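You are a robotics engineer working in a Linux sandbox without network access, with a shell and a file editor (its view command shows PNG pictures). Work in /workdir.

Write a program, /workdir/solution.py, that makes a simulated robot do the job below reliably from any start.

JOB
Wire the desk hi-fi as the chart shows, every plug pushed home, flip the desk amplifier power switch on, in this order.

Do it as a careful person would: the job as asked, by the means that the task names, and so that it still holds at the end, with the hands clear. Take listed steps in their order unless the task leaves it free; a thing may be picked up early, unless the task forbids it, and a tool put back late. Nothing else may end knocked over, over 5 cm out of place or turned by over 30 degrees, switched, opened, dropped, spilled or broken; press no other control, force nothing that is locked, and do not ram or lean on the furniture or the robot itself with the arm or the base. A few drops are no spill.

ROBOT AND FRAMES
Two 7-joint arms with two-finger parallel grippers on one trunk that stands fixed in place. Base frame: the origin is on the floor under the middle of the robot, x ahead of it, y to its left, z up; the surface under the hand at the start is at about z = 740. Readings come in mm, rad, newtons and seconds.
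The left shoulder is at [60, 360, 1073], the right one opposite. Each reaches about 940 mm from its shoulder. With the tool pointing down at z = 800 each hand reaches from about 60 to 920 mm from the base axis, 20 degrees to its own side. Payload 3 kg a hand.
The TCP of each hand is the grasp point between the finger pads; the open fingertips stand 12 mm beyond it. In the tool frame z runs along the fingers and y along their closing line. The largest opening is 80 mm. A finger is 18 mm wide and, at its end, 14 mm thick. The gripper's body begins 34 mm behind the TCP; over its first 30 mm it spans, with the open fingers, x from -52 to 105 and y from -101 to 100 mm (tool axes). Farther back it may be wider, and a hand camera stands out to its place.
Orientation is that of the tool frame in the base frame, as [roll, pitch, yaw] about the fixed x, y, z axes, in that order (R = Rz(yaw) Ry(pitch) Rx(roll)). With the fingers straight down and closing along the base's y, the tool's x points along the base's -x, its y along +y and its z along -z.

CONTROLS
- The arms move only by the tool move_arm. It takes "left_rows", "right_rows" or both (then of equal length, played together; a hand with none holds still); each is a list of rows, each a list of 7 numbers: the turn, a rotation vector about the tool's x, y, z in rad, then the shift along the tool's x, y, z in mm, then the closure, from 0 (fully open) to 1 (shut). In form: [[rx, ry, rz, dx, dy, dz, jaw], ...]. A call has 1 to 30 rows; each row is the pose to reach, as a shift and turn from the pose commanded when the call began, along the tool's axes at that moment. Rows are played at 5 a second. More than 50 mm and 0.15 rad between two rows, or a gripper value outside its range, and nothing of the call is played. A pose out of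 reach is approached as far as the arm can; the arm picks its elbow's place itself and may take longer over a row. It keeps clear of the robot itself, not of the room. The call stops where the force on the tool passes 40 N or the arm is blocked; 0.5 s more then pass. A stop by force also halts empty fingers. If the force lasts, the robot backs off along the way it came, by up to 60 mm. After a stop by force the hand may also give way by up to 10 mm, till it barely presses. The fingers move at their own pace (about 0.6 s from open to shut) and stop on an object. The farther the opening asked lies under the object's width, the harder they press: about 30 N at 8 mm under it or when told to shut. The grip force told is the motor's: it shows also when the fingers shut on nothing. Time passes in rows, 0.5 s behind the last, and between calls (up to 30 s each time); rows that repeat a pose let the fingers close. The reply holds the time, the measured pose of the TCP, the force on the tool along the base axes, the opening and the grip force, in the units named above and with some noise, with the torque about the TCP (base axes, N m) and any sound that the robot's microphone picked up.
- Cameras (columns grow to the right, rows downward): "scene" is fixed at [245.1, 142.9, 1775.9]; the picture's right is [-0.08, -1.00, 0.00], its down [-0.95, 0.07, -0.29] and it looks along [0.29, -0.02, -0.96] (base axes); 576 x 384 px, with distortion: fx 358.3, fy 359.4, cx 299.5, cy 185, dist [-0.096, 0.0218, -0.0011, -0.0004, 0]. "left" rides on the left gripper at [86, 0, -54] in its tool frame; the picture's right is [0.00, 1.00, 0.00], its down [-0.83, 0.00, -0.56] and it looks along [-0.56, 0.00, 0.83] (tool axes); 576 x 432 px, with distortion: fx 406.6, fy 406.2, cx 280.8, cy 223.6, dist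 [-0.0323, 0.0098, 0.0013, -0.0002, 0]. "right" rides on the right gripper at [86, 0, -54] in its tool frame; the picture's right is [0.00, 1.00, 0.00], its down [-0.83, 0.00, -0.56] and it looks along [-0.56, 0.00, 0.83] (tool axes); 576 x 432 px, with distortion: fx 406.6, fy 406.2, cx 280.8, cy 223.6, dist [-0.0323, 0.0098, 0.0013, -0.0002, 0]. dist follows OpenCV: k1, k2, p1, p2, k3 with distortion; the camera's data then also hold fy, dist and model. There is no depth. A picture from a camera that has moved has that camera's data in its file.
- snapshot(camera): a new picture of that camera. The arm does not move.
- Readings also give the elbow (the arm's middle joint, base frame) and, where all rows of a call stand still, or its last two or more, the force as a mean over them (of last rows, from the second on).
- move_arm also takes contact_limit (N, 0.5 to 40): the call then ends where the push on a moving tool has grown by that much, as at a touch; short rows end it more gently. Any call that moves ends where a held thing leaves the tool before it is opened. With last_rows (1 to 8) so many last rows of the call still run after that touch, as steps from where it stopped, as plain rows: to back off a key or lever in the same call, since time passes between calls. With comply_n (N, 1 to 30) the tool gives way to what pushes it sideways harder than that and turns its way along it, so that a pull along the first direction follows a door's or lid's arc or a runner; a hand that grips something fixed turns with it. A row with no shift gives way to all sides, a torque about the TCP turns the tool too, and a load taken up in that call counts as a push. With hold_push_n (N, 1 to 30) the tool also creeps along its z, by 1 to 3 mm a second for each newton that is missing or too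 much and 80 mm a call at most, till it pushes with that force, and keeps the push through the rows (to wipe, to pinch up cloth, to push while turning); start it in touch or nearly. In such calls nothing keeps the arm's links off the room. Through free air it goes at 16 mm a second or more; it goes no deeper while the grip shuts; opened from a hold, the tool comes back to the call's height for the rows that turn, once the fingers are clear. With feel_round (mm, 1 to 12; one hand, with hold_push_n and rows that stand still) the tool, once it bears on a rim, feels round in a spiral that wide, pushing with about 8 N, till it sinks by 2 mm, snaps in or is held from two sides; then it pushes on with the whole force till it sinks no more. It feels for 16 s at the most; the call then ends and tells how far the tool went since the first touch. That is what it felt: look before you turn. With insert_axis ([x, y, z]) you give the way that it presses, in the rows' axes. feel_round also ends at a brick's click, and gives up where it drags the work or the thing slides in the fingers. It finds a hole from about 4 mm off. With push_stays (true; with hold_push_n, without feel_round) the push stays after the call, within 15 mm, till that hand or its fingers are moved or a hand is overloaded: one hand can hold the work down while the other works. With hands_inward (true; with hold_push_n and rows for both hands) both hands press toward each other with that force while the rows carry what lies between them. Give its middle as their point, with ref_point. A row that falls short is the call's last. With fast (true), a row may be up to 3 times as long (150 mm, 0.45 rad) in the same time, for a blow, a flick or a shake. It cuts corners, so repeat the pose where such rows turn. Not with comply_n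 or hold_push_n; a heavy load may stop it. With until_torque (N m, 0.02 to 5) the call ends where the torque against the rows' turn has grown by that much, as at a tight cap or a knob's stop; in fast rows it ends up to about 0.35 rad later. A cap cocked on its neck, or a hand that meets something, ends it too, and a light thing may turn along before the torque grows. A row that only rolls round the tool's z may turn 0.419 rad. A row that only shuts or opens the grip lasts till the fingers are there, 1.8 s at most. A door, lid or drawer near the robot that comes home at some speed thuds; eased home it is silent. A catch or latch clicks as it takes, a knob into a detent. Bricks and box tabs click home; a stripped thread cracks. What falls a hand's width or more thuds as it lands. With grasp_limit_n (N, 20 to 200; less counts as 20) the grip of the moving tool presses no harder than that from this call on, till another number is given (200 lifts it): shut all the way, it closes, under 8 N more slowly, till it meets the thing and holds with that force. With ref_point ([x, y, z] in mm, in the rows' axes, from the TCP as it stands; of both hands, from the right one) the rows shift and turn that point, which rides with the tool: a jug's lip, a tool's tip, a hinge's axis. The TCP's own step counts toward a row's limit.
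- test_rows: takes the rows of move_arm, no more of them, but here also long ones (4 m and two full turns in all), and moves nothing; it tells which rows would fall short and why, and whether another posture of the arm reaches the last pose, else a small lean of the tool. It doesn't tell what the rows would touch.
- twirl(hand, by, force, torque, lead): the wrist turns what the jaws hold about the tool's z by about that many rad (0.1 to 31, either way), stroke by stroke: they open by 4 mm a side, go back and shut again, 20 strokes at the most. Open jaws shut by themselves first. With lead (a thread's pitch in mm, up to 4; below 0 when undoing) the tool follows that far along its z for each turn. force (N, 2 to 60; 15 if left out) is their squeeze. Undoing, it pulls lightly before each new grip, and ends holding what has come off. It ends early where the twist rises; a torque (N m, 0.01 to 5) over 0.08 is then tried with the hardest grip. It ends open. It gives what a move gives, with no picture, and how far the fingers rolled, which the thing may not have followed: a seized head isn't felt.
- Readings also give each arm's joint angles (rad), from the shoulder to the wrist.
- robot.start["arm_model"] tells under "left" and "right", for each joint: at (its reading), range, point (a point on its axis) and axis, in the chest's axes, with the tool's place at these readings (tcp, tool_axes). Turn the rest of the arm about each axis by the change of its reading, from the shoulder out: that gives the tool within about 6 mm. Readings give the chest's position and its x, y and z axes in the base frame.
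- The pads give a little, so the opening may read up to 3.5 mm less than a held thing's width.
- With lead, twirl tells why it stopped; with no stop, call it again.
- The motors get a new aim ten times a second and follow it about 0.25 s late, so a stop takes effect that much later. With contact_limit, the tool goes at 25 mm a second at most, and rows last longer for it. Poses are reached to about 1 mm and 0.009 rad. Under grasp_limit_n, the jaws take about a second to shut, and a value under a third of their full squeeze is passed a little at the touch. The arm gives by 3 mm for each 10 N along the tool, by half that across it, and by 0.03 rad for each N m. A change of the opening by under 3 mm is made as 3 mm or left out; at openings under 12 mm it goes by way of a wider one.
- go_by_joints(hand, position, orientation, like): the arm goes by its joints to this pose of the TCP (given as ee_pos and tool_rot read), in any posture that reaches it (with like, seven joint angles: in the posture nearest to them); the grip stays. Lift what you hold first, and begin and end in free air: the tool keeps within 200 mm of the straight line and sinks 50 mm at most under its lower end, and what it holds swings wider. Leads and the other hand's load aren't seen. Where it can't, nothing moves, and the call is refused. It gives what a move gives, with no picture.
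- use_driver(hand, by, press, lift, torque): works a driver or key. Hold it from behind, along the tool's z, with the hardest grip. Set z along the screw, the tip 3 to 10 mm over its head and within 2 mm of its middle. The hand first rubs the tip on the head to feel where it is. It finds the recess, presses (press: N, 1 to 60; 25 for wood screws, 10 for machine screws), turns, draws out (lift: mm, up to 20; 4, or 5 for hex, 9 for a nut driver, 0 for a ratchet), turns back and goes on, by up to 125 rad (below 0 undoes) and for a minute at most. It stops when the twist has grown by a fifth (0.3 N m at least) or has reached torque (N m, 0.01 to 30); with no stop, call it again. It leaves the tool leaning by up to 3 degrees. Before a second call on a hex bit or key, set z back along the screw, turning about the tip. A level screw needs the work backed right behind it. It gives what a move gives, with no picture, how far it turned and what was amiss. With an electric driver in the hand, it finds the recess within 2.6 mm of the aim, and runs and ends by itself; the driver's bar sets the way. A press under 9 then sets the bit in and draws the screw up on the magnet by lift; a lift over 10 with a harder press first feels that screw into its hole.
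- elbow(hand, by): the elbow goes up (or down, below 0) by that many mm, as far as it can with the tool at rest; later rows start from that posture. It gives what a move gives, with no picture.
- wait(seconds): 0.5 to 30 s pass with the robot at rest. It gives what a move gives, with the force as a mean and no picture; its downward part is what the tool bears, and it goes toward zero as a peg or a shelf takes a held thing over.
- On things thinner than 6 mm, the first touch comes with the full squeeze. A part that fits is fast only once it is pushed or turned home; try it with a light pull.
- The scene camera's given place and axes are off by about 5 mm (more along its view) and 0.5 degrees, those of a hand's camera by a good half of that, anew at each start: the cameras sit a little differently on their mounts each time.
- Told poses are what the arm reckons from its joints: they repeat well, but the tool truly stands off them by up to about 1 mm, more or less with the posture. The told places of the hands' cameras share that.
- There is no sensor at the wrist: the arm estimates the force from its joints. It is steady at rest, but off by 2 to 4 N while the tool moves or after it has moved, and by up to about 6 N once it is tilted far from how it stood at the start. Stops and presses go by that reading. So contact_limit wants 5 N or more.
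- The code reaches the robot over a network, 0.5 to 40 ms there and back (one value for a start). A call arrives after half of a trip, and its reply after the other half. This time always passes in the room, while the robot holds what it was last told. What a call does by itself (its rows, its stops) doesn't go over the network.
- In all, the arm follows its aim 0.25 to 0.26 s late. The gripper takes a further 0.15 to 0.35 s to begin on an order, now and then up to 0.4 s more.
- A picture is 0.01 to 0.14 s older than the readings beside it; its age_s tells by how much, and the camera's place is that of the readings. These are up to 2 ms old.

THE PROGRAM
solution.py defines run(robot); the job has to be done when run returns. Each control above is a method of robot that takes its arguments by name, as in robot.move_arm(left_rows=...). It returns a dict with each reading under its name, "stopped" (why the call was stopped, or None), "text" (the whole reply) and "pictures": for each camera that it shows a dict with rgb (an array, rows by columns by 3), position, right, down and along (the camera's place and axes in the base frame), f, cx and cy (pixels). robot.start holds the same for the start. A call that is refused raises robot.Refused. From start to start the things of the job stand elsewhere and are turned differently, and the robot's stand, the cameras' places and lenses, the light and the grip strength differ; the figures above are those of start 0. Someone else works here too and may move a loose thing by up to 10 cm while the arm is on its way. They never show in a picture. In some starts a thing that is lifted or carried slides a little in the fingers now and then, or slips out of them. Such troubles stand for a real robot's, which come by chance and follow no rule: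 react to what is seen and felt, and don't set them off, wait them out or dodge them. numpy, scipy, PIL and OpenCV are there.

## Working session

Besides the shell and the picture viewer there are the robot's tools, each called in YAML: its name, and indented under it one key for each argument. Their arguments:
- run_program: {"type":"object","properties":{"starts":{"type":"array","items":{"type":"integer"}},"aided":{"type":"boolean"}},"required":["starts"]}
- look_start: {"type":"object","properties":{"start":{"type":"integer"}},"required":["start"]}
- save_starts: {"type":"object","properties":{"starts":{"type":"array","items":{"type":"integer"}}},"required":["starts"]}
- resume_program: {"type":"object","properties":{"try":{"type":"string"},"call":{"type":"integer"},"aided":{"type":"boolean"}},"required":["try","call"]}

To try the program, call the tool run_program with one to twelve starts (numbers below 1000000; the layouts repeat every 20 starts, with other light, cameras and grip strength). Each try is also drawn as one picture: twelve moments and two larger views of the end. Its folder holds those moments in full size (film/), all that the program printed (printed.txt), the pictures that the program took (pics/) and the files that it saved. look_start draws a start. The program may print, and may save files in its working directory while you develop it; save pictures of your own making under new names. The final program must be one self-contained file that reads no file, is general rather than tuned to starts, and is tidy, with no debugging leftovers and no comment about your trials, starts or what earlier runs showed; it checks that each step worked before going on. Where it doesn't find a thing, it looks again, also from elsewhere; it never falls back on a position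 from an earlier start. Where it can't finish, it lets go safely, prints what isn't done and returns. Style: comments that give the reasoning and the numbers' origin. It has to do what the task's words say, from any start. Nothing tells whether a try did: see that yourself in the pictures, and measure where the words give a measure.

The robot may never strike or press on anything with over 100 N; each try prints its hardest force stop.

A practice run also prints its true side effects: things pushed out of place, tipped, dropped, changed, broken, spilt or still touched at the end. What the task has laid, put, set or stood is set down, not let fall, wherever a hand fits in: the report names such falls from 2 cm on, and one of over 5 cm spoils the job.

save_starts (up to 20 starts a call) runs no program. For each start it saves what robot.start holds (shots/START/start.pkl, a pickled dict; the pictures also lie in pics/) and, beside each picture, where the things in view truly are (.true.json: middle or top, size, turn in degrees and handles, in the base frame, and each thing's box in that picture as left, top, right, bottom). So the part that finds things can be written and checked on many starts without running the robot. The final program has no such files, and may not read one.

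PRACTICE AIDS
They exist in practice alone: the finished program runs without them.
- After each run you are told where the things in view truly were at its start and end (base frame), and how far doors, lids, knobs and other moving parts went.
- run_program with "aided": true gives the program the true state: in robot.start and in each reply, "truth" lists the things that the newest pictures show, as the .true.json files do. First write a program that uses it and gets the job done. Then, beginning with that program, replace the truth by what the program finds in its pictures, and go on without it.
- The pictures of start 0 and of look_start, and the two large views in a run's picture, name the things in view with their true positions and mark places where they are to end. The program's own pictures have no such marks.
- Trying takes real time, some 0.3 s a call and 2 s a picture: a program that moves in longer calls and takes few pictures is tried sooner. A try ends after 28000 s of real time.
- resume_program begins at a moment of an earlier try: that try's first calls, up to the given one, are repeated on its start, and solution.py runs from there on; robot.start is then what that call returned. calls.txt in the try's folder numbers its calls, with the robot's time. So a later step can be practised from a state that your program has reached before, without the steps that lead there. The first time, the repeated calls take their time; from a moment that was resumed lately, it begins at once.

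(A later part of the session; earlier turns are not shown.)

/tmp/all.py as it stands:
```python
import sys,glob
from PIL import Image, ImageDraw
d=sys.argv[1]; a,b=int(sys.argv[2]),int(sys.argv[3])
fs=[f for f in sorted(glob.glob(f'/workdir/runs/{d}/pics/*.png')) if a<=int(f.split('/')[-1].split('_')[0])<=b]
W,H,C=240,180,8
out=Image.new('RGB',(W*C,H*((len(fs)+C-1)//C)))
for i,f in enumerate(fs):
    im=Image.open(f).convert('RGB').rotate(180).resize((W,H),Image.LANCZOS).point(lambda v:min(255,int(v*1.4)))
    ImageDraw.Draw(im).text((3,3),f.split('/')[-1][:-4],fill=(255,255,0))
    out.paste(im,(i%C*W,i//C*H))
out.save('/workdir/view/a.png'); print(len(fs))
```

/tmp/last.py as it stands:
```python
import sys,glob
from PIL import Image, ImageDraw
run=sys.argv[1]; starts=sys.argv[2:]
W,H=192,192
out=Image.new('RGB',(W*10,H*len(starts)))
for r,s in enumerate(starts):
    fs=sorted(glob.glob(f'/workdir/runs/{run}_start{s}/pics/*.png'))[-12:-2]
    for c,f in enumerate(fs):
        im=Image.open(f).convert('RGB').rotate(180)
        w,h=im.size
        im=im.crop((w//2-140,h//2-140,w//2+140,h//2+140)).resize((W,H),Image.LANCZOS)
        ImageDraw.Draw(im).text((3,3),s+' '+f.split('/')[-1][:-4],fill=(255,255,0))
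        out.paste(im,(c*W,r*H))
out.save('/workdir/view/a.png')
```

run_program:
  starts: [240,244,245,246,247,248,249,250,251,252,253,254]
  aided: false

```text
start 240: the program ran to its end; ended at 718 s after 464 calls; force stops 0; side effects: none; picture: runs/038_start240/film.png
truly, at the start (base frame, mm): orange digital lead middle [509.0, 333.0, 743.0]; orange phono plug middle [568.0, 409.0, 747.0], turned -69.0 degrees; orange phono plug middle [603.0, 315.0, 747.0], turned -69.0 degrees; white signal lead middle [495.0, 145.0, 743.0]; white phono plug middle [535.0, 230.0, 747.0], turned -53.0 degrees; white phono plug middle [589.0, 158.0, 747.0], turned -53.0 degrees; red signal lead middle [493.0, -67.0, 743.0]; red phono plug middle [536.0, 17.0, 747.0], turned -55.0 degrees; red phono plug middle [587.0, -57.0, 747.0], turned -55.0 degrees; blue speaker lead middle [329.0, 194.0, 684.0]; blue banana plug middle [471.0, 465.0, 747.0], turned -89.0 degrees; blue banana plug middle [436.0, -99.0, 747.0], turned -97.0 degrees; green speaker lead middle [435.0, -172.0, 743.0]; green banana plug middle [544.0, -120.0, 747.0], turned -100.0 degrees; green banana plug middle [523.0, -239.0, 747.0], turned -100.0 degrees; desk amplifier power switch middle [673.0, -125.0, 820.0], turned to -0.0 degrees (shut 0.0, open 36.0)
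truly, at the end (base frame, mm): orange digital lead middle [552.0, 267.0, 766.0]; orange phono plug middle [633.0, 310.0, 776.0], turned -90.0 degrees; orange phono plug middle [633.0, 225.0, 776.0], turned -91.0 degrees; white signal lead middle [553.0, 121.0, 763.0]; white phono plug middle [632.0, 179.0, 775.0], turned -91.0 degrees; white phono plug middle [633.0, 65.0, 775.0], turned -91.0 degrees; red signal lead middle [551.0, 80.0, 766.0]; red phono plug middle [631.0, 137.0, 776.0], turned -91.0 degrees; red phono plug middle [632.0, 23.0, 776.0], turned -90.0 degrees; blue speaker lead middle [470.0, 230.0, 750.0]; blue banana plug middle [638.0, 495.0, 776.0], turned -90.0 degrees; blue banana plug middle [637.0, -45.0, 776.0], turned -91.0 degrees; green speaker lead middle [539.0, -199.0, 763.0]; green banana plug middle [637.0, -120.0, 776.0], turned -91.0 degrees; green banana plug middle [633.0, -267.0, 776.0], turned -91.0 degrees; desk amplifier power switch middle [680.0, -125.0, 820.0], turned to 36.0 degrees (shut 0.0, open 36.0)
truly, parts that move: desk amplifier power switch turns from 0 (shut) to 36 (open) degrees: -0 at the start, -0 to 36 on the way, 36 at the end
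Wired and switched on.

start 244: the program ran to its end; ended at 688 s after 439 calls; force stops 0; side effects: none; picture: runs/038_start244/film.png
truly, at the start (base frame, mm): orange digital lead middle [409.0, 218.0, 743.0]; orange phono plug middle [499.0, 184.0, 747.0], turned -79.0 degrees; white signal lead middle [387.0, 70.0, 743.0]; white phono plug middle [449.0, 141.0, 747.0], turned -70.0 degrees; white phono plug middle [480.0, 56.0, 747.0], turned -70.0 degrees; red signal lead middle [398.0, -136.0, 743.0]; red phono plug middle [447.0, -55.0, 747.0], turned -60.0 degrees; red phono plug middle [492.0, -133.0, 747.0], turned -60.0 degrees; blue speaker lead middle [343.0, 65.0, 743.0]; blue banana plug middle [501.0, -211.0, 747.0], turned -88.0 degrees; green speaker lead middle [395.0, -324.0, 743.0]; green banana plug middle [500.0, -276.0, 747.0], turned -97.0 degrees; green banana plug middle [486.0, -395.0, 747.0], turned -97.0 degrees; desk amplifier power switch middle [623.0, -225.0, 820.0], turned to -0.0 degrees (shut 0.0, open 36.0); right desk speaker middle [652.0, -347.0, 835.0], turned -90.0 degrees; left desk speaker middle [665.0, 399.0, 835.0], turned -90.0 degrees
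truly, at the end (base frame, mm): orange digital lead middle [502.0, 165.0, 767.0]; orange phono plug middle [583.0, 210.0, 776.0], turned -90.0 degrees; orange phono plug middle [584.0, 122.0, 776.0], turned -89.0 degrees; white signal lead middle [504.0, 19.0, 761.0]; white phono plug middle [584.0, 76.0, 776.0], turned -90.0 degrees; white phono plug middle [582.0, -35.0, 775.0], turned -91.0 degrees; red signal lead middle [503.0, -20.0, 763.0]; red phono plug middle [584.0, 34.0, 776.0], turned -90.0 degrees; red phono plug middle [583.0, -77.0, 775.0], turned -90.0 degrees; blue speaker lead middle [424.0, 114.0, 750.0]; blue banana plug middle [581.0, 400.0, 776.0], turned -92.0 degrees; blue banana plug middle [587.0, -145.0, 776.0], turned -91.0 degrees; green speaker lead middle [479.0, -279.0, 763.0]; green banana plug middle [587.0, -220.0, 776.0], turned -90.0 degrees; green banana plug middle [565.0, -348.0, 776.0], turned -90.0 degrees; desk amplifier power switch middle [629.0, -225.0, 820.0], turned to 36.0 degrees (shut 0.0, open 36.0)
truly, parts that move: desk amplifier power switch turns from 0 (shut) to 36 (open) degrees: -0 at the start, -0 to 36 on the way, 36 at the end
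Wired and switched on.

start 245: the program ran to its end; ended at 647 s after 416 calls; force stops 0; side effects: none; picture: runs/038_start245/film.png
truly, at the start (base frame, mm): orange digital lead middle [390.0, 345.0, 743.0]; orange phono plug middle [484.0, 366.0, 747.0], turned -108.0 degrees; orange phono plug middle [452.0, 279.0, 747.0], turned -103.0 degrees; white signal lead middle [482.0, 219.0, 743.0]; white phono plug middle [558.0, 275.0, 747.0], turned -82.0 degrees; white phono plug middle [570.0, 186.0, 747.0], turned -82.0 degrees; red signal lead middle [481.0, 42.0, 743.0]; red phono plug middle [575.0, 47.0, 747.0], turned -116.0 degrees; red phono plug middle [536.0, -34.0, 747.0], turned -116.0 degrees; blue speaker lead middle [367.0, 179.0, 701.0]; blue banana plug middle [522.0, 448.0, 747.0], turned -84.0 degrees; blue banana plug middle [487.0, -115.0, 747.0], turned -102.0 degrees; green speaker lead middle [433.0, -241.0, 743.0]; green banana plug middle [525.0, -170.0, 747.0], turned -84.0 degrees; green banana plug middle [538.0, -290.0, 747.0], turned -84.0 degrees; desk amplifier power switch middle [657.0, -123.0, 820.0], turned to -0.0 degrees (shut 0.0, open 36.0)
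truly, at the end (base frame, mm): orange digital lead middle [543.0, 266.0, 766.0]; orange phono plug middle [621.0, 319.0, 776.0], turned -91.0 degrees; orange phono plug middle [627.0, 220.0, 776.0], turned -87.0 degrees; white signal lead middle [545.0, 121.0, 763.0]; white phono plug middle [629.0, 174.0, 775.0], turned -87.0 degrees; white phono plug middle [623.0, 68.0, 776.0], turned -92.0 degrees; red signal lead middle [546.0, 82.0, 762.0]; red phono plug middle [631.0, 133.0, 775.0], turned -87.0 degrees; red phono plug middle [622.0, 26.0, 775.0], turned -92.0 degrees; blue speaker lead middle [460.0, 222.0, 750.0]; blue banana plug middle [627.0, 502.0, 776.0], turned -89.0 degrees; blue banana plug middle [624.0, -42.0, 776.0], turned -92.0 degrees; green speaker lead middle [525.0, -183.0, 763.0]; green banana plug middle [621.0, -117.0, 776.0], turned -92.0 degrees; green banana plug middle [622.0, -257.0, 776.0], turned -96.0 degrees; desk amplifier power switch middle [664.0, -123.0, 820.0], turned to 36.0 degrees (shut 0.0, open 36.0)
truly, parts that move: desk amplifier power switch turns from 0 (shut) to 36 (open) degrees: -0 at the start, -0 to 36 on the way, 36 at the end
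Setback: the fingers met something above the blue plug
Wired and switched on.

start 246: the program ran to its end; ended at 686 s after 418 calls; force stops 0; side effects: none; picture: runs/038_start246/film.png
truly, at the start (base frame, mm): orange digital lead middle [470.0, 146.0, 743.0]; orange phono plug middle [509.0, 234.0, 747.0], turned -56.0 degrees; orange phono plug middle [566.0, 151.0, 747.0], turned -55.0 degrees; white signal lead middle [551.0, 165.0, 743.0]; white phono plug middle [625.0, 223.0, 747.0], turned -80.0 degrees; white phono plug middle [640.0, 134.0, 747.0], turned -80.0 degrees; red signal lead middle [545.0, -3.0, 743.0]; red phono plug middle [637.0, 14.0, 747.0], turned -109.0 degrees; red phono plug middle [609.0, -72.0, 747.0], turned -108.0 degrees; blue speaker lead middle [395.0, 170.0, 687.0]; blue banana plug middle [574.0, 415.0, 747.0], turned -93.0 degrees; blue banana plug middle [460.0, -156.0, 747.0], turned -121.0 degrees; green speaker lead middle [508.0, -204.0, 743.0]; green banana plug middle [623.0, -189.0, 747.0], turned -114.0 degrees; green banana plug middle [574.0, -299.0, 747.0], turned -114.0 degrees; desk amplifier power switch middle [717.0, -176.0, 820.0], turned to -0.0 degrees (shut 0.0, open 36.0)
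truly, at the end (base frame, mm): orange digital lead middle [602.0, 213.0, 765.0]; orange phono plug middle [683.0, 258.0, 776.0], turned -89.0 degrees; orange phono plug middle [684.0, 172.0, 775.0], turned -89.0 degrees; white signal lead middle [599.0, 70.0, 763.0]; white phono plug middle [683.0, 126.0, 775.0], turned -90.0 degrees; white phono plug middle [676.0, 14.0, 776.0], turned -90.0 degrees; red signal lead middle [599.0, 31.0, 762.0]; red phono plug middle [683.0, 84.0, 775.0], turned -90.0 degrees; red phono plug middle [675.0, -28.0, 775.0], turned -90.0 degrees; blue speaker lead middle [510.0, 169.0, 750.0]; blue banana plug middle [671.0, 448.0, 776.0], turned -90.0 degrees; blue banana plug middle [681.0, -96.0, 776.0], turned -90.0 degrees; green speaker lead middle [583.0, -223.0, 762.0]; green banana plug middle [681.0, -171.0, 776.0], turned -90.0 degrees; green banana plug middle [681.0, -289.0, 776.0], turned -101.0 degrees; left desk speaker middle [758.0, 446.0, 835.0], turned -92.0 degrees
truly, parts that move: desk amplifier power switch turns from 0 (shut) to 36 (open) degrees: -0 at the start, -0 to 36 on the way, 36 at the end
Wired and switched on.

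start 247: the program ran to its end; ended at 847 s after 553 calls; force stops 0; side effects: none; picture: runs/038_start247/film.png
truly, at the start (base frame, mm): orange digital lead middle [416.0, 124.0, 743.0]; orange phono plug middle [490.0, 185.0, 747.0], turned -82.0 degrees; orange phono plug middle [504.0, 86.0, 747.0], turned -82.0 degrees; white signal lead middle [499.0, 156.0, 743.0]; white phono plug middle [589.0, 183.0, 747.0], turned -102.0 degrees; white phono plug middle [571.0, 95.0, 747.0], turned -101.0 degrees; red signal lead middle [488.0, -53.0, 743.0]; red phono plug middle [572.0, -11.0, 747.0], turned -92.0 degrees; red phono plug middle [568.0, -101.0, 747.0], turned -92.0 degrees; blue speaker lead middle [390.0, 112.0, 742.0]; blue banana plug middle [507.0, 407.0, 747.0], turned -84.0 degrees; blue banana plug middle [564.0, -155.0, 747.0], turned -84.0 degrees; green speaker lead middle [411.0, -264.0, 743.0]; green banana plug middle [512.0, -208.0, 747.0], turned -92.0 degrees; green banana plug middle [507.0, -328.0, 747.0], turned -92.0 degrees; desk amplifier power switch middle [673.0, -225.0, 820.0], turned to -0.0 degrees (shut 0.0, open 36.0)
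truly, at the end (base frame, mm): orange digital lead middle [553.0, 164.0, 765.0]; orange phono plug middle [634.0, 210.0, 776.0], turned -90.0 degrees; orange phono plug middle [634.0, 124.0, 776.0], turned -89.0 degrees; white signal lead middle [558.0, 27.0, 768.0]; white phono plug middle [634.0, 78.0, 777.0], turned -91.0 degrees; white phono plug middle [633.0, -35.0, 776.0], turned -90.0 degrees; red signal lead middle [554.0, -20.0, 762.0]; red phono plug middle [634.0, 36.0, 775.0], turned -90.0 degrees; red phono plug middle [633.0, -77.0, 775.0], turned -91.0 degrees; blue speaker lead middle [455.0, 113.0, 750.0]; blue banana plug middle [613.0, 393.0, 776.0], turned -86.0 degrees; blue banana plug middle [637.0, -145.0, 776.0], turned -90.0 degrees; green speaker lead middle [532.0, -285.0, 763.0]; green banana plug middle [637.0, -220.0, 776.0], turned -89.0 degrees; green banana plug middle [619.0, -362.0, 776.0], turned -95.0 degrees; desk amplifier power switch middle [679.0, -225.0, 820.0], turned to 36.0 degrees (shut 0.0, open 36.0)
truly, parts that move: desk amplifier power switch turns from 0 (shut) to 36 (open) degrees: -0 at the start, -0 to 36 on the way, 36 at the end
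Setback: the orange plug does not show where it was
Setback: the red plug does not show where it was
Wired and switched on.

start 248: the program ran to its end; ended at 645 s after 429 calls; force stops 0; side effects: none; picture: runs/038_start248/film.png
truly, at the start (base frame, mm): orange digital lead middle [446.0, 155.0, 743.0]; orange phono plug middle [514.0, 221.0, 747.0], turned -77.0 degrees; orange phono plug middle [536.0, 124.0, 747.0], turned -77.0 degrees; white signal lead middle [501.0, -15.0, 744.0]; white phono plug middle [595.0, -10.0, 747.0], turned -115.0 degrees; white phono plug middle [556.0, -92.0, 747.0], turned -116.0 degrees; red signal lead middle [539.0, -100.0, 743.0]; red phono plug middle [621.0, -55.0, 747.0], turned -90.0 degrees; red phono plug middle [621.0, -145.0, 747.0], turned -90.0 degrees; blue speaker lead middle [407.0, 46.0, 693.0]; blue banana plug middle [529.0, 332.0, 747.0], turned -81.0 degrees; blue banana plug middle [549.0, -230.0, 747.0], turned -97.0 degrees; green speaker lead middle [533.0, -317.0, 743.0]; green banana plug middle [628.0, -251.0, 747.0], turned -86.0 degrees; green banana plug middle [636.0, -370.0, 747.0], turned -86.0 degrees; desk amplifier power switch middle [699.0, -272.0, 820.0], turned to -0.0 degrees (shut 0.0, open 36.0)
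truly, at the end (base frame, mm): orange digital lead middle [602.0, 115.0, 766.0]; orange phono plug middle [682.0, 162.0, 776.0], turned -91.0 degrees; orange phono plug middle [684.0, 71.0, 776.0], turned -89.0 degrees; white signal lead middle [591.0, -24.0, 763.0]; white phono plug middle [684.0, 25.0, 775.0], turned -90.0 degrees; white phono plug middle [658.0, -82.0, 775.0], turned -91.0 degrees; red signal lead middle [591.0, -66.0, 763.0]; red phono plug middle [683.0, -17.0, 776.0], turned -90.0 degrees; red phono plug middle [659.0, -124.0, 775.0], turned -91.0 degrees; blue speaker lead middle [499.0, 78.0, 750.0]; blue banana plug middle [674.0, 352.0, 776.0], turned -82.0 degrees; blue banana plug middle [664.0, -192.0, 776.0], turned -90.0 degrees; green speaker lead middle [571.0, -333.0, 763.0]; green banana plug middle [663.0, -267.0, 776.0], turned -91.0 degrees; green banana plug middle [672.0, -395.0, 776.0], turned -89.0 degrees; desk amplifier power switch middle [705.0, -272.0, 820.0], turned to 36.0 degrees (shut 0.0, open 36.0)
truly, parts that move: desk amplifier power switch turns from 0 (shut) to 36 (open) degrees: -0 at the start, -0 to 36 on the way, 36 at the end
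Setback: the fingers met something above the green plug
Wired and switched on.

start 249: the program ran to its end; ended at 670 s after 445 calls; force stops 0; side effects: none; picture: runs/038_start249/film.png
truly, at the start (base frame, mm): orange digital lead middle [485.0, 358.0, 743.0]; orange phono plug middle [576.0, 387.0, 747.0], turned -104.0 degrees; orange phono plug middle [552.0, 290.0, 747.0], turned -104.0 degrees; white signal lead middle [529.0, 192.0, 743.0]; white phono plug middle [618.0, 221.0, 747.0], turned -101.0 degrees; white phono plug middle [601.0, 132.0, 747.0], turned -101.0 degrees; red signal lead middle [552.0, 62.0, 743.0]; red phono plug middle [646.0, 63.0, 747.0], turned -118.0 degrees; red phono plug middle [603.0, -16.0, 747.0], turned -118.0 degrees; blue speaker lead middle [457.0, 180.0, 712.0]; blue banana plug middle [555.0, 479.0, 747.0], turned -81.0 degrees; blue banana plug middle [644.0, -79.0, 747.0], turned -89.0 degrees; green speaker lead middle [557.0, -293.0, 743.0]; green banana plug middle [625.0, -200.0, 747.0], turned -68.0 degrees; green banana plug middle [671.0, -311.0, 747.0], turned -67.0 degrees; desk amplifier power switch middle [773.0, -125.0, 820.0], turned to -0.0 degrees (shut 0.0, open 36.0)
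truly, at the end (base frame, mm): orange digital lead middle [652.0, 267.0, 768.0]; orange phono plug middle [734.0, 310.0, 776.0], turned -91.0 degrees; orange phono plug middle [734.0, 222.0, 777.0], turned -90.0 degrees; white signal lead middle [653.0, 120.0, 765.0]; white phono plug middle [734.0, 176.0, 776.0], turned -90.0 degrees; white phono plug middle [732.0, 65.0, 776.0], turned -90.0 degrees; red signal lead middle [653.0, 80.0, 762.0]; red phono plug middle [734.0, 134.0, 775.0], turned -90.0 degrees; red phono plug middle [732.0, 23.0, 775.0], turned -90.0 degrees; blue speaker lead middle [570.0, 221.0, 750.0]; blue banana plug middle [738.0, 495.0, 776.0], turned -90.0 degrees; blue banana plug middle [738.0, -45.0, 776.0], turned -90.0 degrees; green speaker lead middle [631.0, -185.0, 763.0]; green banana plug middle [738.0, -120.0, 776.0], turned -89.0 degrees; green banana plug middle [716.0, -263.0, 776.0], turned -94.0 degrees
truly, parts that move: desk amplifier power switch turns from 0 (shut) to 36 (open) degrees: -0 at the start, -0 to 36 on the way, 36 at the end
Wired and switched on.

start 250: the program ran to its end; ended at 729 s after 465 calls; force stops 0; side effects: none; picture: runs/038_start250/film.png
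truly, at the start (base frame, mm): orange digital lead middle [442.0, 240.0, 743.0]; orange phono plug middle [536.0, 229.0, 747.0], turned -65.0 degrees; white signal lead middle [388.0, 100.0, 743.0]; white phono plug middle [480.0, 122.0, 747.0], turned -106.0 degrees; white phono plug middle [456.0, 34.0, 747.0], turned -105.0 degrees; red signal lead middle [492.0, -54.0, 743.0]; red phono plug middle [547.0, 22.0, 747.0], turned -64.0 degrees; red phono plug middle [586.0, -59.0, 747.0], turned -64.0 degrees; blue speaker lead middle [383.0, 151.0, 736.0]; blue banana plug middle [583.0, 401.0, 747.0], turned -101.0 degrees; blue banana plug middle [477.0, -153.0, 747.0], turned -101.0 degrees; green speaker lead middle [459.0, -268.0, 743.0]; green banana plug middle [561.0, -215.0, 747.0], turned -94.0 degrees; green banana plug middle [553.0, -334.0, 747.0], turned -94.0 degrees; desk amplifier power switch middle [656.0, -232.0, 820.0], turned to -0.0 degrees (shut 0.0, open 36.0); right desk speaker middle [724.0, -359.0, 835.0], turned -91.0 degrees
truly, at the end (base frame, mm): orange digital lead middle [552.0, 164.0, 766.0]; orange phono plug middle [634.0, 209.0, 776.0], turned -90.0 degrees; orange phono plug middle [632.0, 122.0, 776.0], turned -89.0 degrees; white signal lead middle [551.0, 19.0, 763.0]; white phono plug middle [633.0, 76.0, 775.0], turned -90.0 degrees; white phono plug middle [628.0, -40.0, 776.0], turned -94.0 degrees; red signal lead middle [550.0, -28.0, 762.0]; red phono plug middle [633.0, 33.0, 776.0], turned -89.0 degrees; red phono plug middle [625.0, -83.0, 776.0], turned -91.0 degrees; blue speaker lead middle [463.0, 135.0, 750.0]; blue banana plug middle [635.0, 393.0, 776.0], turned -89.0 degrees; blue banana plug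 middle [627.0, -150.0, 776.0], turned -94.0 degrees; green speaker lead middle [533.0, -294.0, 763.0]; green banana plug middle [621.0, -225.0, 776.0], turned -93.0 degrees; green banana plug middle [638.0, -358.0, 776.0], turned -89.0 degrees; desk amplifier power switch middle [663.0, -233.0, 820.0], turned to 36.0 degrees (shut 0.0, open 36.0)
truly, parts that move: desk amplifier power switch turns from 0 (shut) to 36 (open) degrees: -0 at the start, -0 to 36 on the way, 36 at the end
Wired and switched on.

start 251: the program ran to its end; ended at 674 s after 450 calls; force stops 0; side effects: none; picture: runs/038_start251/film.png
truly, at the start (base frame, mm): orange digital lead middle [434.0, 210.0, 743.0]; orange phono plug middle [490.0, 287.0, 747.0], turned -68.0 degrees; orange phono plug middle [528.0, 195.0, 747.0], turned -68.0 degrees; white signal lead middle [499.0, 97.0, 743.0]; white phono plug middle [580.0, 144.0, 747.0], turned -88.0 degrees; white phono plug middle [582.0, 54.0, 747.0], turned -88.0 degrees; red signal lead middle [486.0, 51.0, 745.0]; red phono plug middle [564.0, 105.0, 747.0], turned -83.0 degrees; red phono plug middle [573.0, 16.0, 747.0], turned -84.0 degrees; blue speaker lead middle [402.0, 247.0, 743.0]; blue banana plug middle [576.0, 513.0, 747.0], turned -96.0 degrees; blue banana plug middle [519.0, -49.0, 747.0], turned -96.0 degrees; green speaker lead middle [451.0, -147.0, 743.0]; green banana plug middle [566.0, -138.0, 747.0], turned -117.0 degrees; green banana plug middle [511.0, -245.0, 747.0], turned -117.0 degrees; desk amplifier power switch middle [650.0, -127.0, 820.0], turned to -0.0 degrees (shut 0.0, open 36.0)
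truly, at the end (base frame, mm): orange digital lead middle [552.0, 268.0, 765.0]; orange phono plug middle [634.0, 310.0, 776.0], turned -90.0 degrees; orange phono plug middle [633.0, 224.0, 776.0], turned -89.0 degrees; white signal lead middle [544.0, 128.0, 758.0]; white phono plug middle [633.0, 178.0, 775.0], turned -90.0 degrees; white phono plug middle [608.0, 63.0, 775.0], turned -90.0 degrees; red signal lead middle [542.0, 86.0, 764.0]; red phono plug middle [634.0, 136.0, 776.0], turned -89.0 degrees; red phono plug middle [609.0, 21.0, 776.0], turned -91.0 degrees; blue speaker lead middle [459.0, 236.0, 750.0]; blue banana plug middle [633.0, 498.0, 776.0], turned -84.0 degrees; blue banana plug middle [615.0, -47.0, 776.0], turned -90.0 degrees; green speaker lead middle [520.0, -180.0, 763.0]; green banana plug middle [615.0, -122.0, 776.0], turned -90.0 degrees; green banana plug middle [621.0, -242.0, 776.0], turned -96.0 degrees; desk amplifier power switch middle [657.0, -127.0, 820.0], turned to 36.0 degrees (shut 0.0, open 36.0)
truly, parts that move: desk amplifier power switch turns from 0 (shut) to 36 (open) degrees: -0 at the start, -0 to 36 on the way, 36 at the end
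Wired and switched on.

start 252: the program ran to its end; ended at 652 s after 408 calls; force stops 0; side effects: none; picture: runs/038_start252/film.png
truly, at the start (base frame, mm): orange digital lead middle [559.0, 260.0, 743.0]; orange phono plug middle [643.0, 306.0, 747.0], turned -93.0 degrees; orange phono plug middle [638.0, 206.0, 747.0], turned -93.0 degrees; white signal lead middle [509.0, 110.0, 743.0]; white phono plug middle [596.0, 145.0, 747.0], turned -97.0 degrees; white phono plug middle [586.0, 56.0, 747.0], turned -97.0 degrees; red signal lead middle [613.0, -5.0, 743.0]; red phono plug middle [706.0, 13.0, 747.0], turned -107.0 degrees; red phono plug middle [679.0, -73.0, 747.0], turned -107.0 degrees; blue speaker lead middle [444.0, 117.0, 692.0]; blue banana plug middle [624.0, 368.0, 747.0], turned -91.0 degrees; blue banana plug middle [525.0, -191.0, 747.0], turned -107.0 degrees; green speaker lead middle [580.0, -253.0, 743.0]; green banana plug middle [690.0, -217.0, 747.0], turned -103.0 degrees; green banana plug middle [663.0, -334.0, 747.0], turned -103.0 degrees; desk amplifier power switch middle [773.0, -225.0, 820.0], turned to -0.0 degrees (shut 0.0, open 36.0)
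truly, at the end (base frame, mm): orange digital lead middle [652.0, 164.0, 766.0]; orange phono plug middle [733.0, 121.0, 776.0], turned -89.0 degrees; white signal lead middle [652.0, 19.0, 764.0]; white phono plug middle [733.0, 75.0, 776.0], turned -89.0 degrees; white phono plug middle [733.0, -35.0, 776.0], turned -91.0 degrees; red signal lead middle [652.0, -23.0, 762.0]; red phono plug middle [733.0, 33.0, 775.0], turned -89.0 degrees; red phono plug middle [732.0, -77.0, 775.0], turned -91.0 degrees; blue speaker lead middle [568.0, 117.0, 750.0]; blue banana plug middle [733.0, 401.0, 776.0], turned -85.0 degrees; blue banana plug middle [738.0, -145.0, 776.0], turned -90.0 degrees; green speaker lead middle [633.0, -275.0, 763.0]; green banana plug middle [738.0, -220.0, 776.0], turned -91.0 degrees; green banana plug middle [723.0, -346.0, 776.0], turned -97.0 degrees; desk amplifier power switch middle [780.0, -225.0, 820.0], turned to 36.0 degrees (shut 0.0, open 36.0)
truly, parts that move: desk amplifier power switch turns from 0 (shut) to 36 (open) degrees: -0 at the start, -0 to 36 on the way, 36 at the end
Wired and switched on.

start 253: the program ran to its end; ended at 660 s after 444 calls; force stops 0; side effects: none; picture: runs/038_start253/film.png
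truly, at the start (base frame, mm): orange digital lead middle [562.0, 190.0, 743.0]; orange phono plug middle [635.0, 252.0, 747.0], turned -81.0 degrees; orange phono plug middle [650.0, 153.0, 747.0], turned -81.0 degrees; white signal lead middle [655.0, 56.0, 743.0]; white phono plug middle [744.0, 86.0, 747.0], turned -100.0 degrees; white phono plug middle [729.0, -3.0, 747.0], turned -99.0 degrees; red signal lead middle [599.0, -13.0, 745.0]; red phono plug middle [682.0, 32.0, 747.0], turned -90.0 degrees; red phono plug middle [681.0, -58.0, 747.0], turned -91.0 degrees; blue speaker lead middle [527.0, 101.0, 736.0]; blue banana plug middle [623.0, 404.0, 747.0], turned -80.0 degrees; blue banana plug middle [720.0, -153.0, 747.0], turned -80.0 degrees; green speaker lead middle [631.0, -261.0, 743.0]; green banana plug middle [738.0, -218.0, 747.0], turned -99.0 degrees; green banana plug middle [718.0, -337.0, 747.0], turned -99.0 degrees; desk amplifier power switch middle [823.0, -183.0, 820.0], turned to -0.0 degrees (shut 0.0, open 36.0)
truly, at the end (base frame, mm): orange digital lead middle [702.0, 217.0, 765.0]; orange phono plug middle [784.0, 260.0, 776.0], turned -90.0 degrees; orange phono plug middle [783.0, 172.0, 775.0], turned -89.0 degrees; white signal lead middle [703.0, 67.0, 762.0]; white phono plug middle [784.0, 126.0, 776.0], turned -90.0 degrees; white phono plug middle [781.0, 6.0, 776.0], turned -89.0 degrees; red signal lead middle [703.0, 23.0, 763.0]; red phono plug middle [784.0, 84.0, 776.0], turned -90.0 degrees; red phono plug middle [781.0, -35.0, 776.0], turned -90.0 degrees; blue speaker lead middle [651.0, 164.0, 750.0]; blue banana plug middle [787.0, 445.0, 776.0], turned -88.0 degrees; blue banana plug middle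 [786.0, -104.0, 776.0], turned -89.0 degrees; green speaker lead middle [691.0, -244.0, 763.0]; green banana plug middle [788.0, -179.0, 776.0], turned -89.0 degrees; green banana plug middle [787.0, -311.0, 776.0], turned -92.0 degrees; desk amplifier power switch middle [830.0, -183.0, 820.0], turned to 36.0 degrees (shut 0.0, open 36.0)
truly, parts that move: desk amplifier power switch turns from 0 (shut) to 36 (open) degrees: -0 at the start, -0 to 36 on the way, 36 at the end
Wired and switched on.

start 254: the program ran to its end; ended at 734 s after 438 calls; force stops 0; side effects: none; picture: runs/038_start254/film.png
truly, at the start (base frame, mm): orange digital lead middle [553.0, 367.0, 743.0]; orange phono plug middle [639.0, 408.0, 747.0], turned -96.0 degrees; orange phono plug middle [629.0, 309.0, 747.0], turned -96.0 degrees; white signal lead middle [576.0, 192.0, 743.0]; white phono plug middle [664.0, 225.0, 747.0], turned -98.0 degrees; white phono plug middle [652.0, 136.0, 747.0], turned -98.0 degrees; red signal lead middle [531.0, 11.0, 743.0]; red phono plug middle [613.0, 56.0, 747.0], turned -90.0 degrees; red phono plug middle [614.0, -34.0, 747.0], turned -90.0 degrees; blue speaker lead middle [461.0, 183.0, 696.0]; blue banana plug middle [579.0, 474.0, 747.0], turned -79.0 degrees; blue banana plug middle [611.0, -89.0, 747.0], turned -96.0 degrees; green speaker lead middle [545.0, -245.0, 743.0]; green banana plug middle [616.0, -154.0, 747.0], turned -69.0 degrees; green banana plug middle [659.0, -266.0, 747.0], turned -69.0 degrees; desk amplifier power switch middle [751.0, -130.0, 820.0], turned to -0.0 degrees (shut 0.0, open 36.0)
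truly, at the end (base frame, mm): orange digital lead middle [652.0, 266.0, 766.0]; orange phono plug middle [733.0, 310.0, 776.0], turned -90.0 degrees; orange phono plug middle [733.0, 224.0, 776.0], turned -90.0 degrees; white signal lead middle [649.0, 124.0, 762.0]; white phono plug middle [734.0, 178.0, 776.0], turned -91.0 degrees; white phono plug middle [724.0, 63.0, 775.0], turned -95.0 degrees; red signal lead middle [648.0, 84.0, 764.0]; red phono plug middle [733.0, 136.0, 776.0], turned -90.0 degrees; red phono plug middle [722.0, 20.0, 775.0], turned -94.0 degrees; blue speaker lead middle [549.0, 224.0, 750.0]; blue banana plug middle [711.0, 497.0, 776.0], turned -91.0 degrees; blue banana plug middle [722.0, -48.0, 776.0], turned -94.0 degrees; green speaker lead middle [622.0, -189.0, 763.0]; green banana plug middle [716.0, -122.0, 776.0], turned -95.0 degrees; green banana plug middle [718.0, -271.0, 776.0], turned -100.0 degrees
truly, parts that move: desk amplifier power switch turns from 0 (shut) to 36 (open) degrees: -0 at the start, -0 to 36 on the way, 36 at the end
Wired and switched on.
```

```bash
cd /workdir; python3 /tmp/last.py 038 247 252; cp view/a.png view/b.png; python3 /tmp/all.py 038_start247 10 330
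```

```text
41
```

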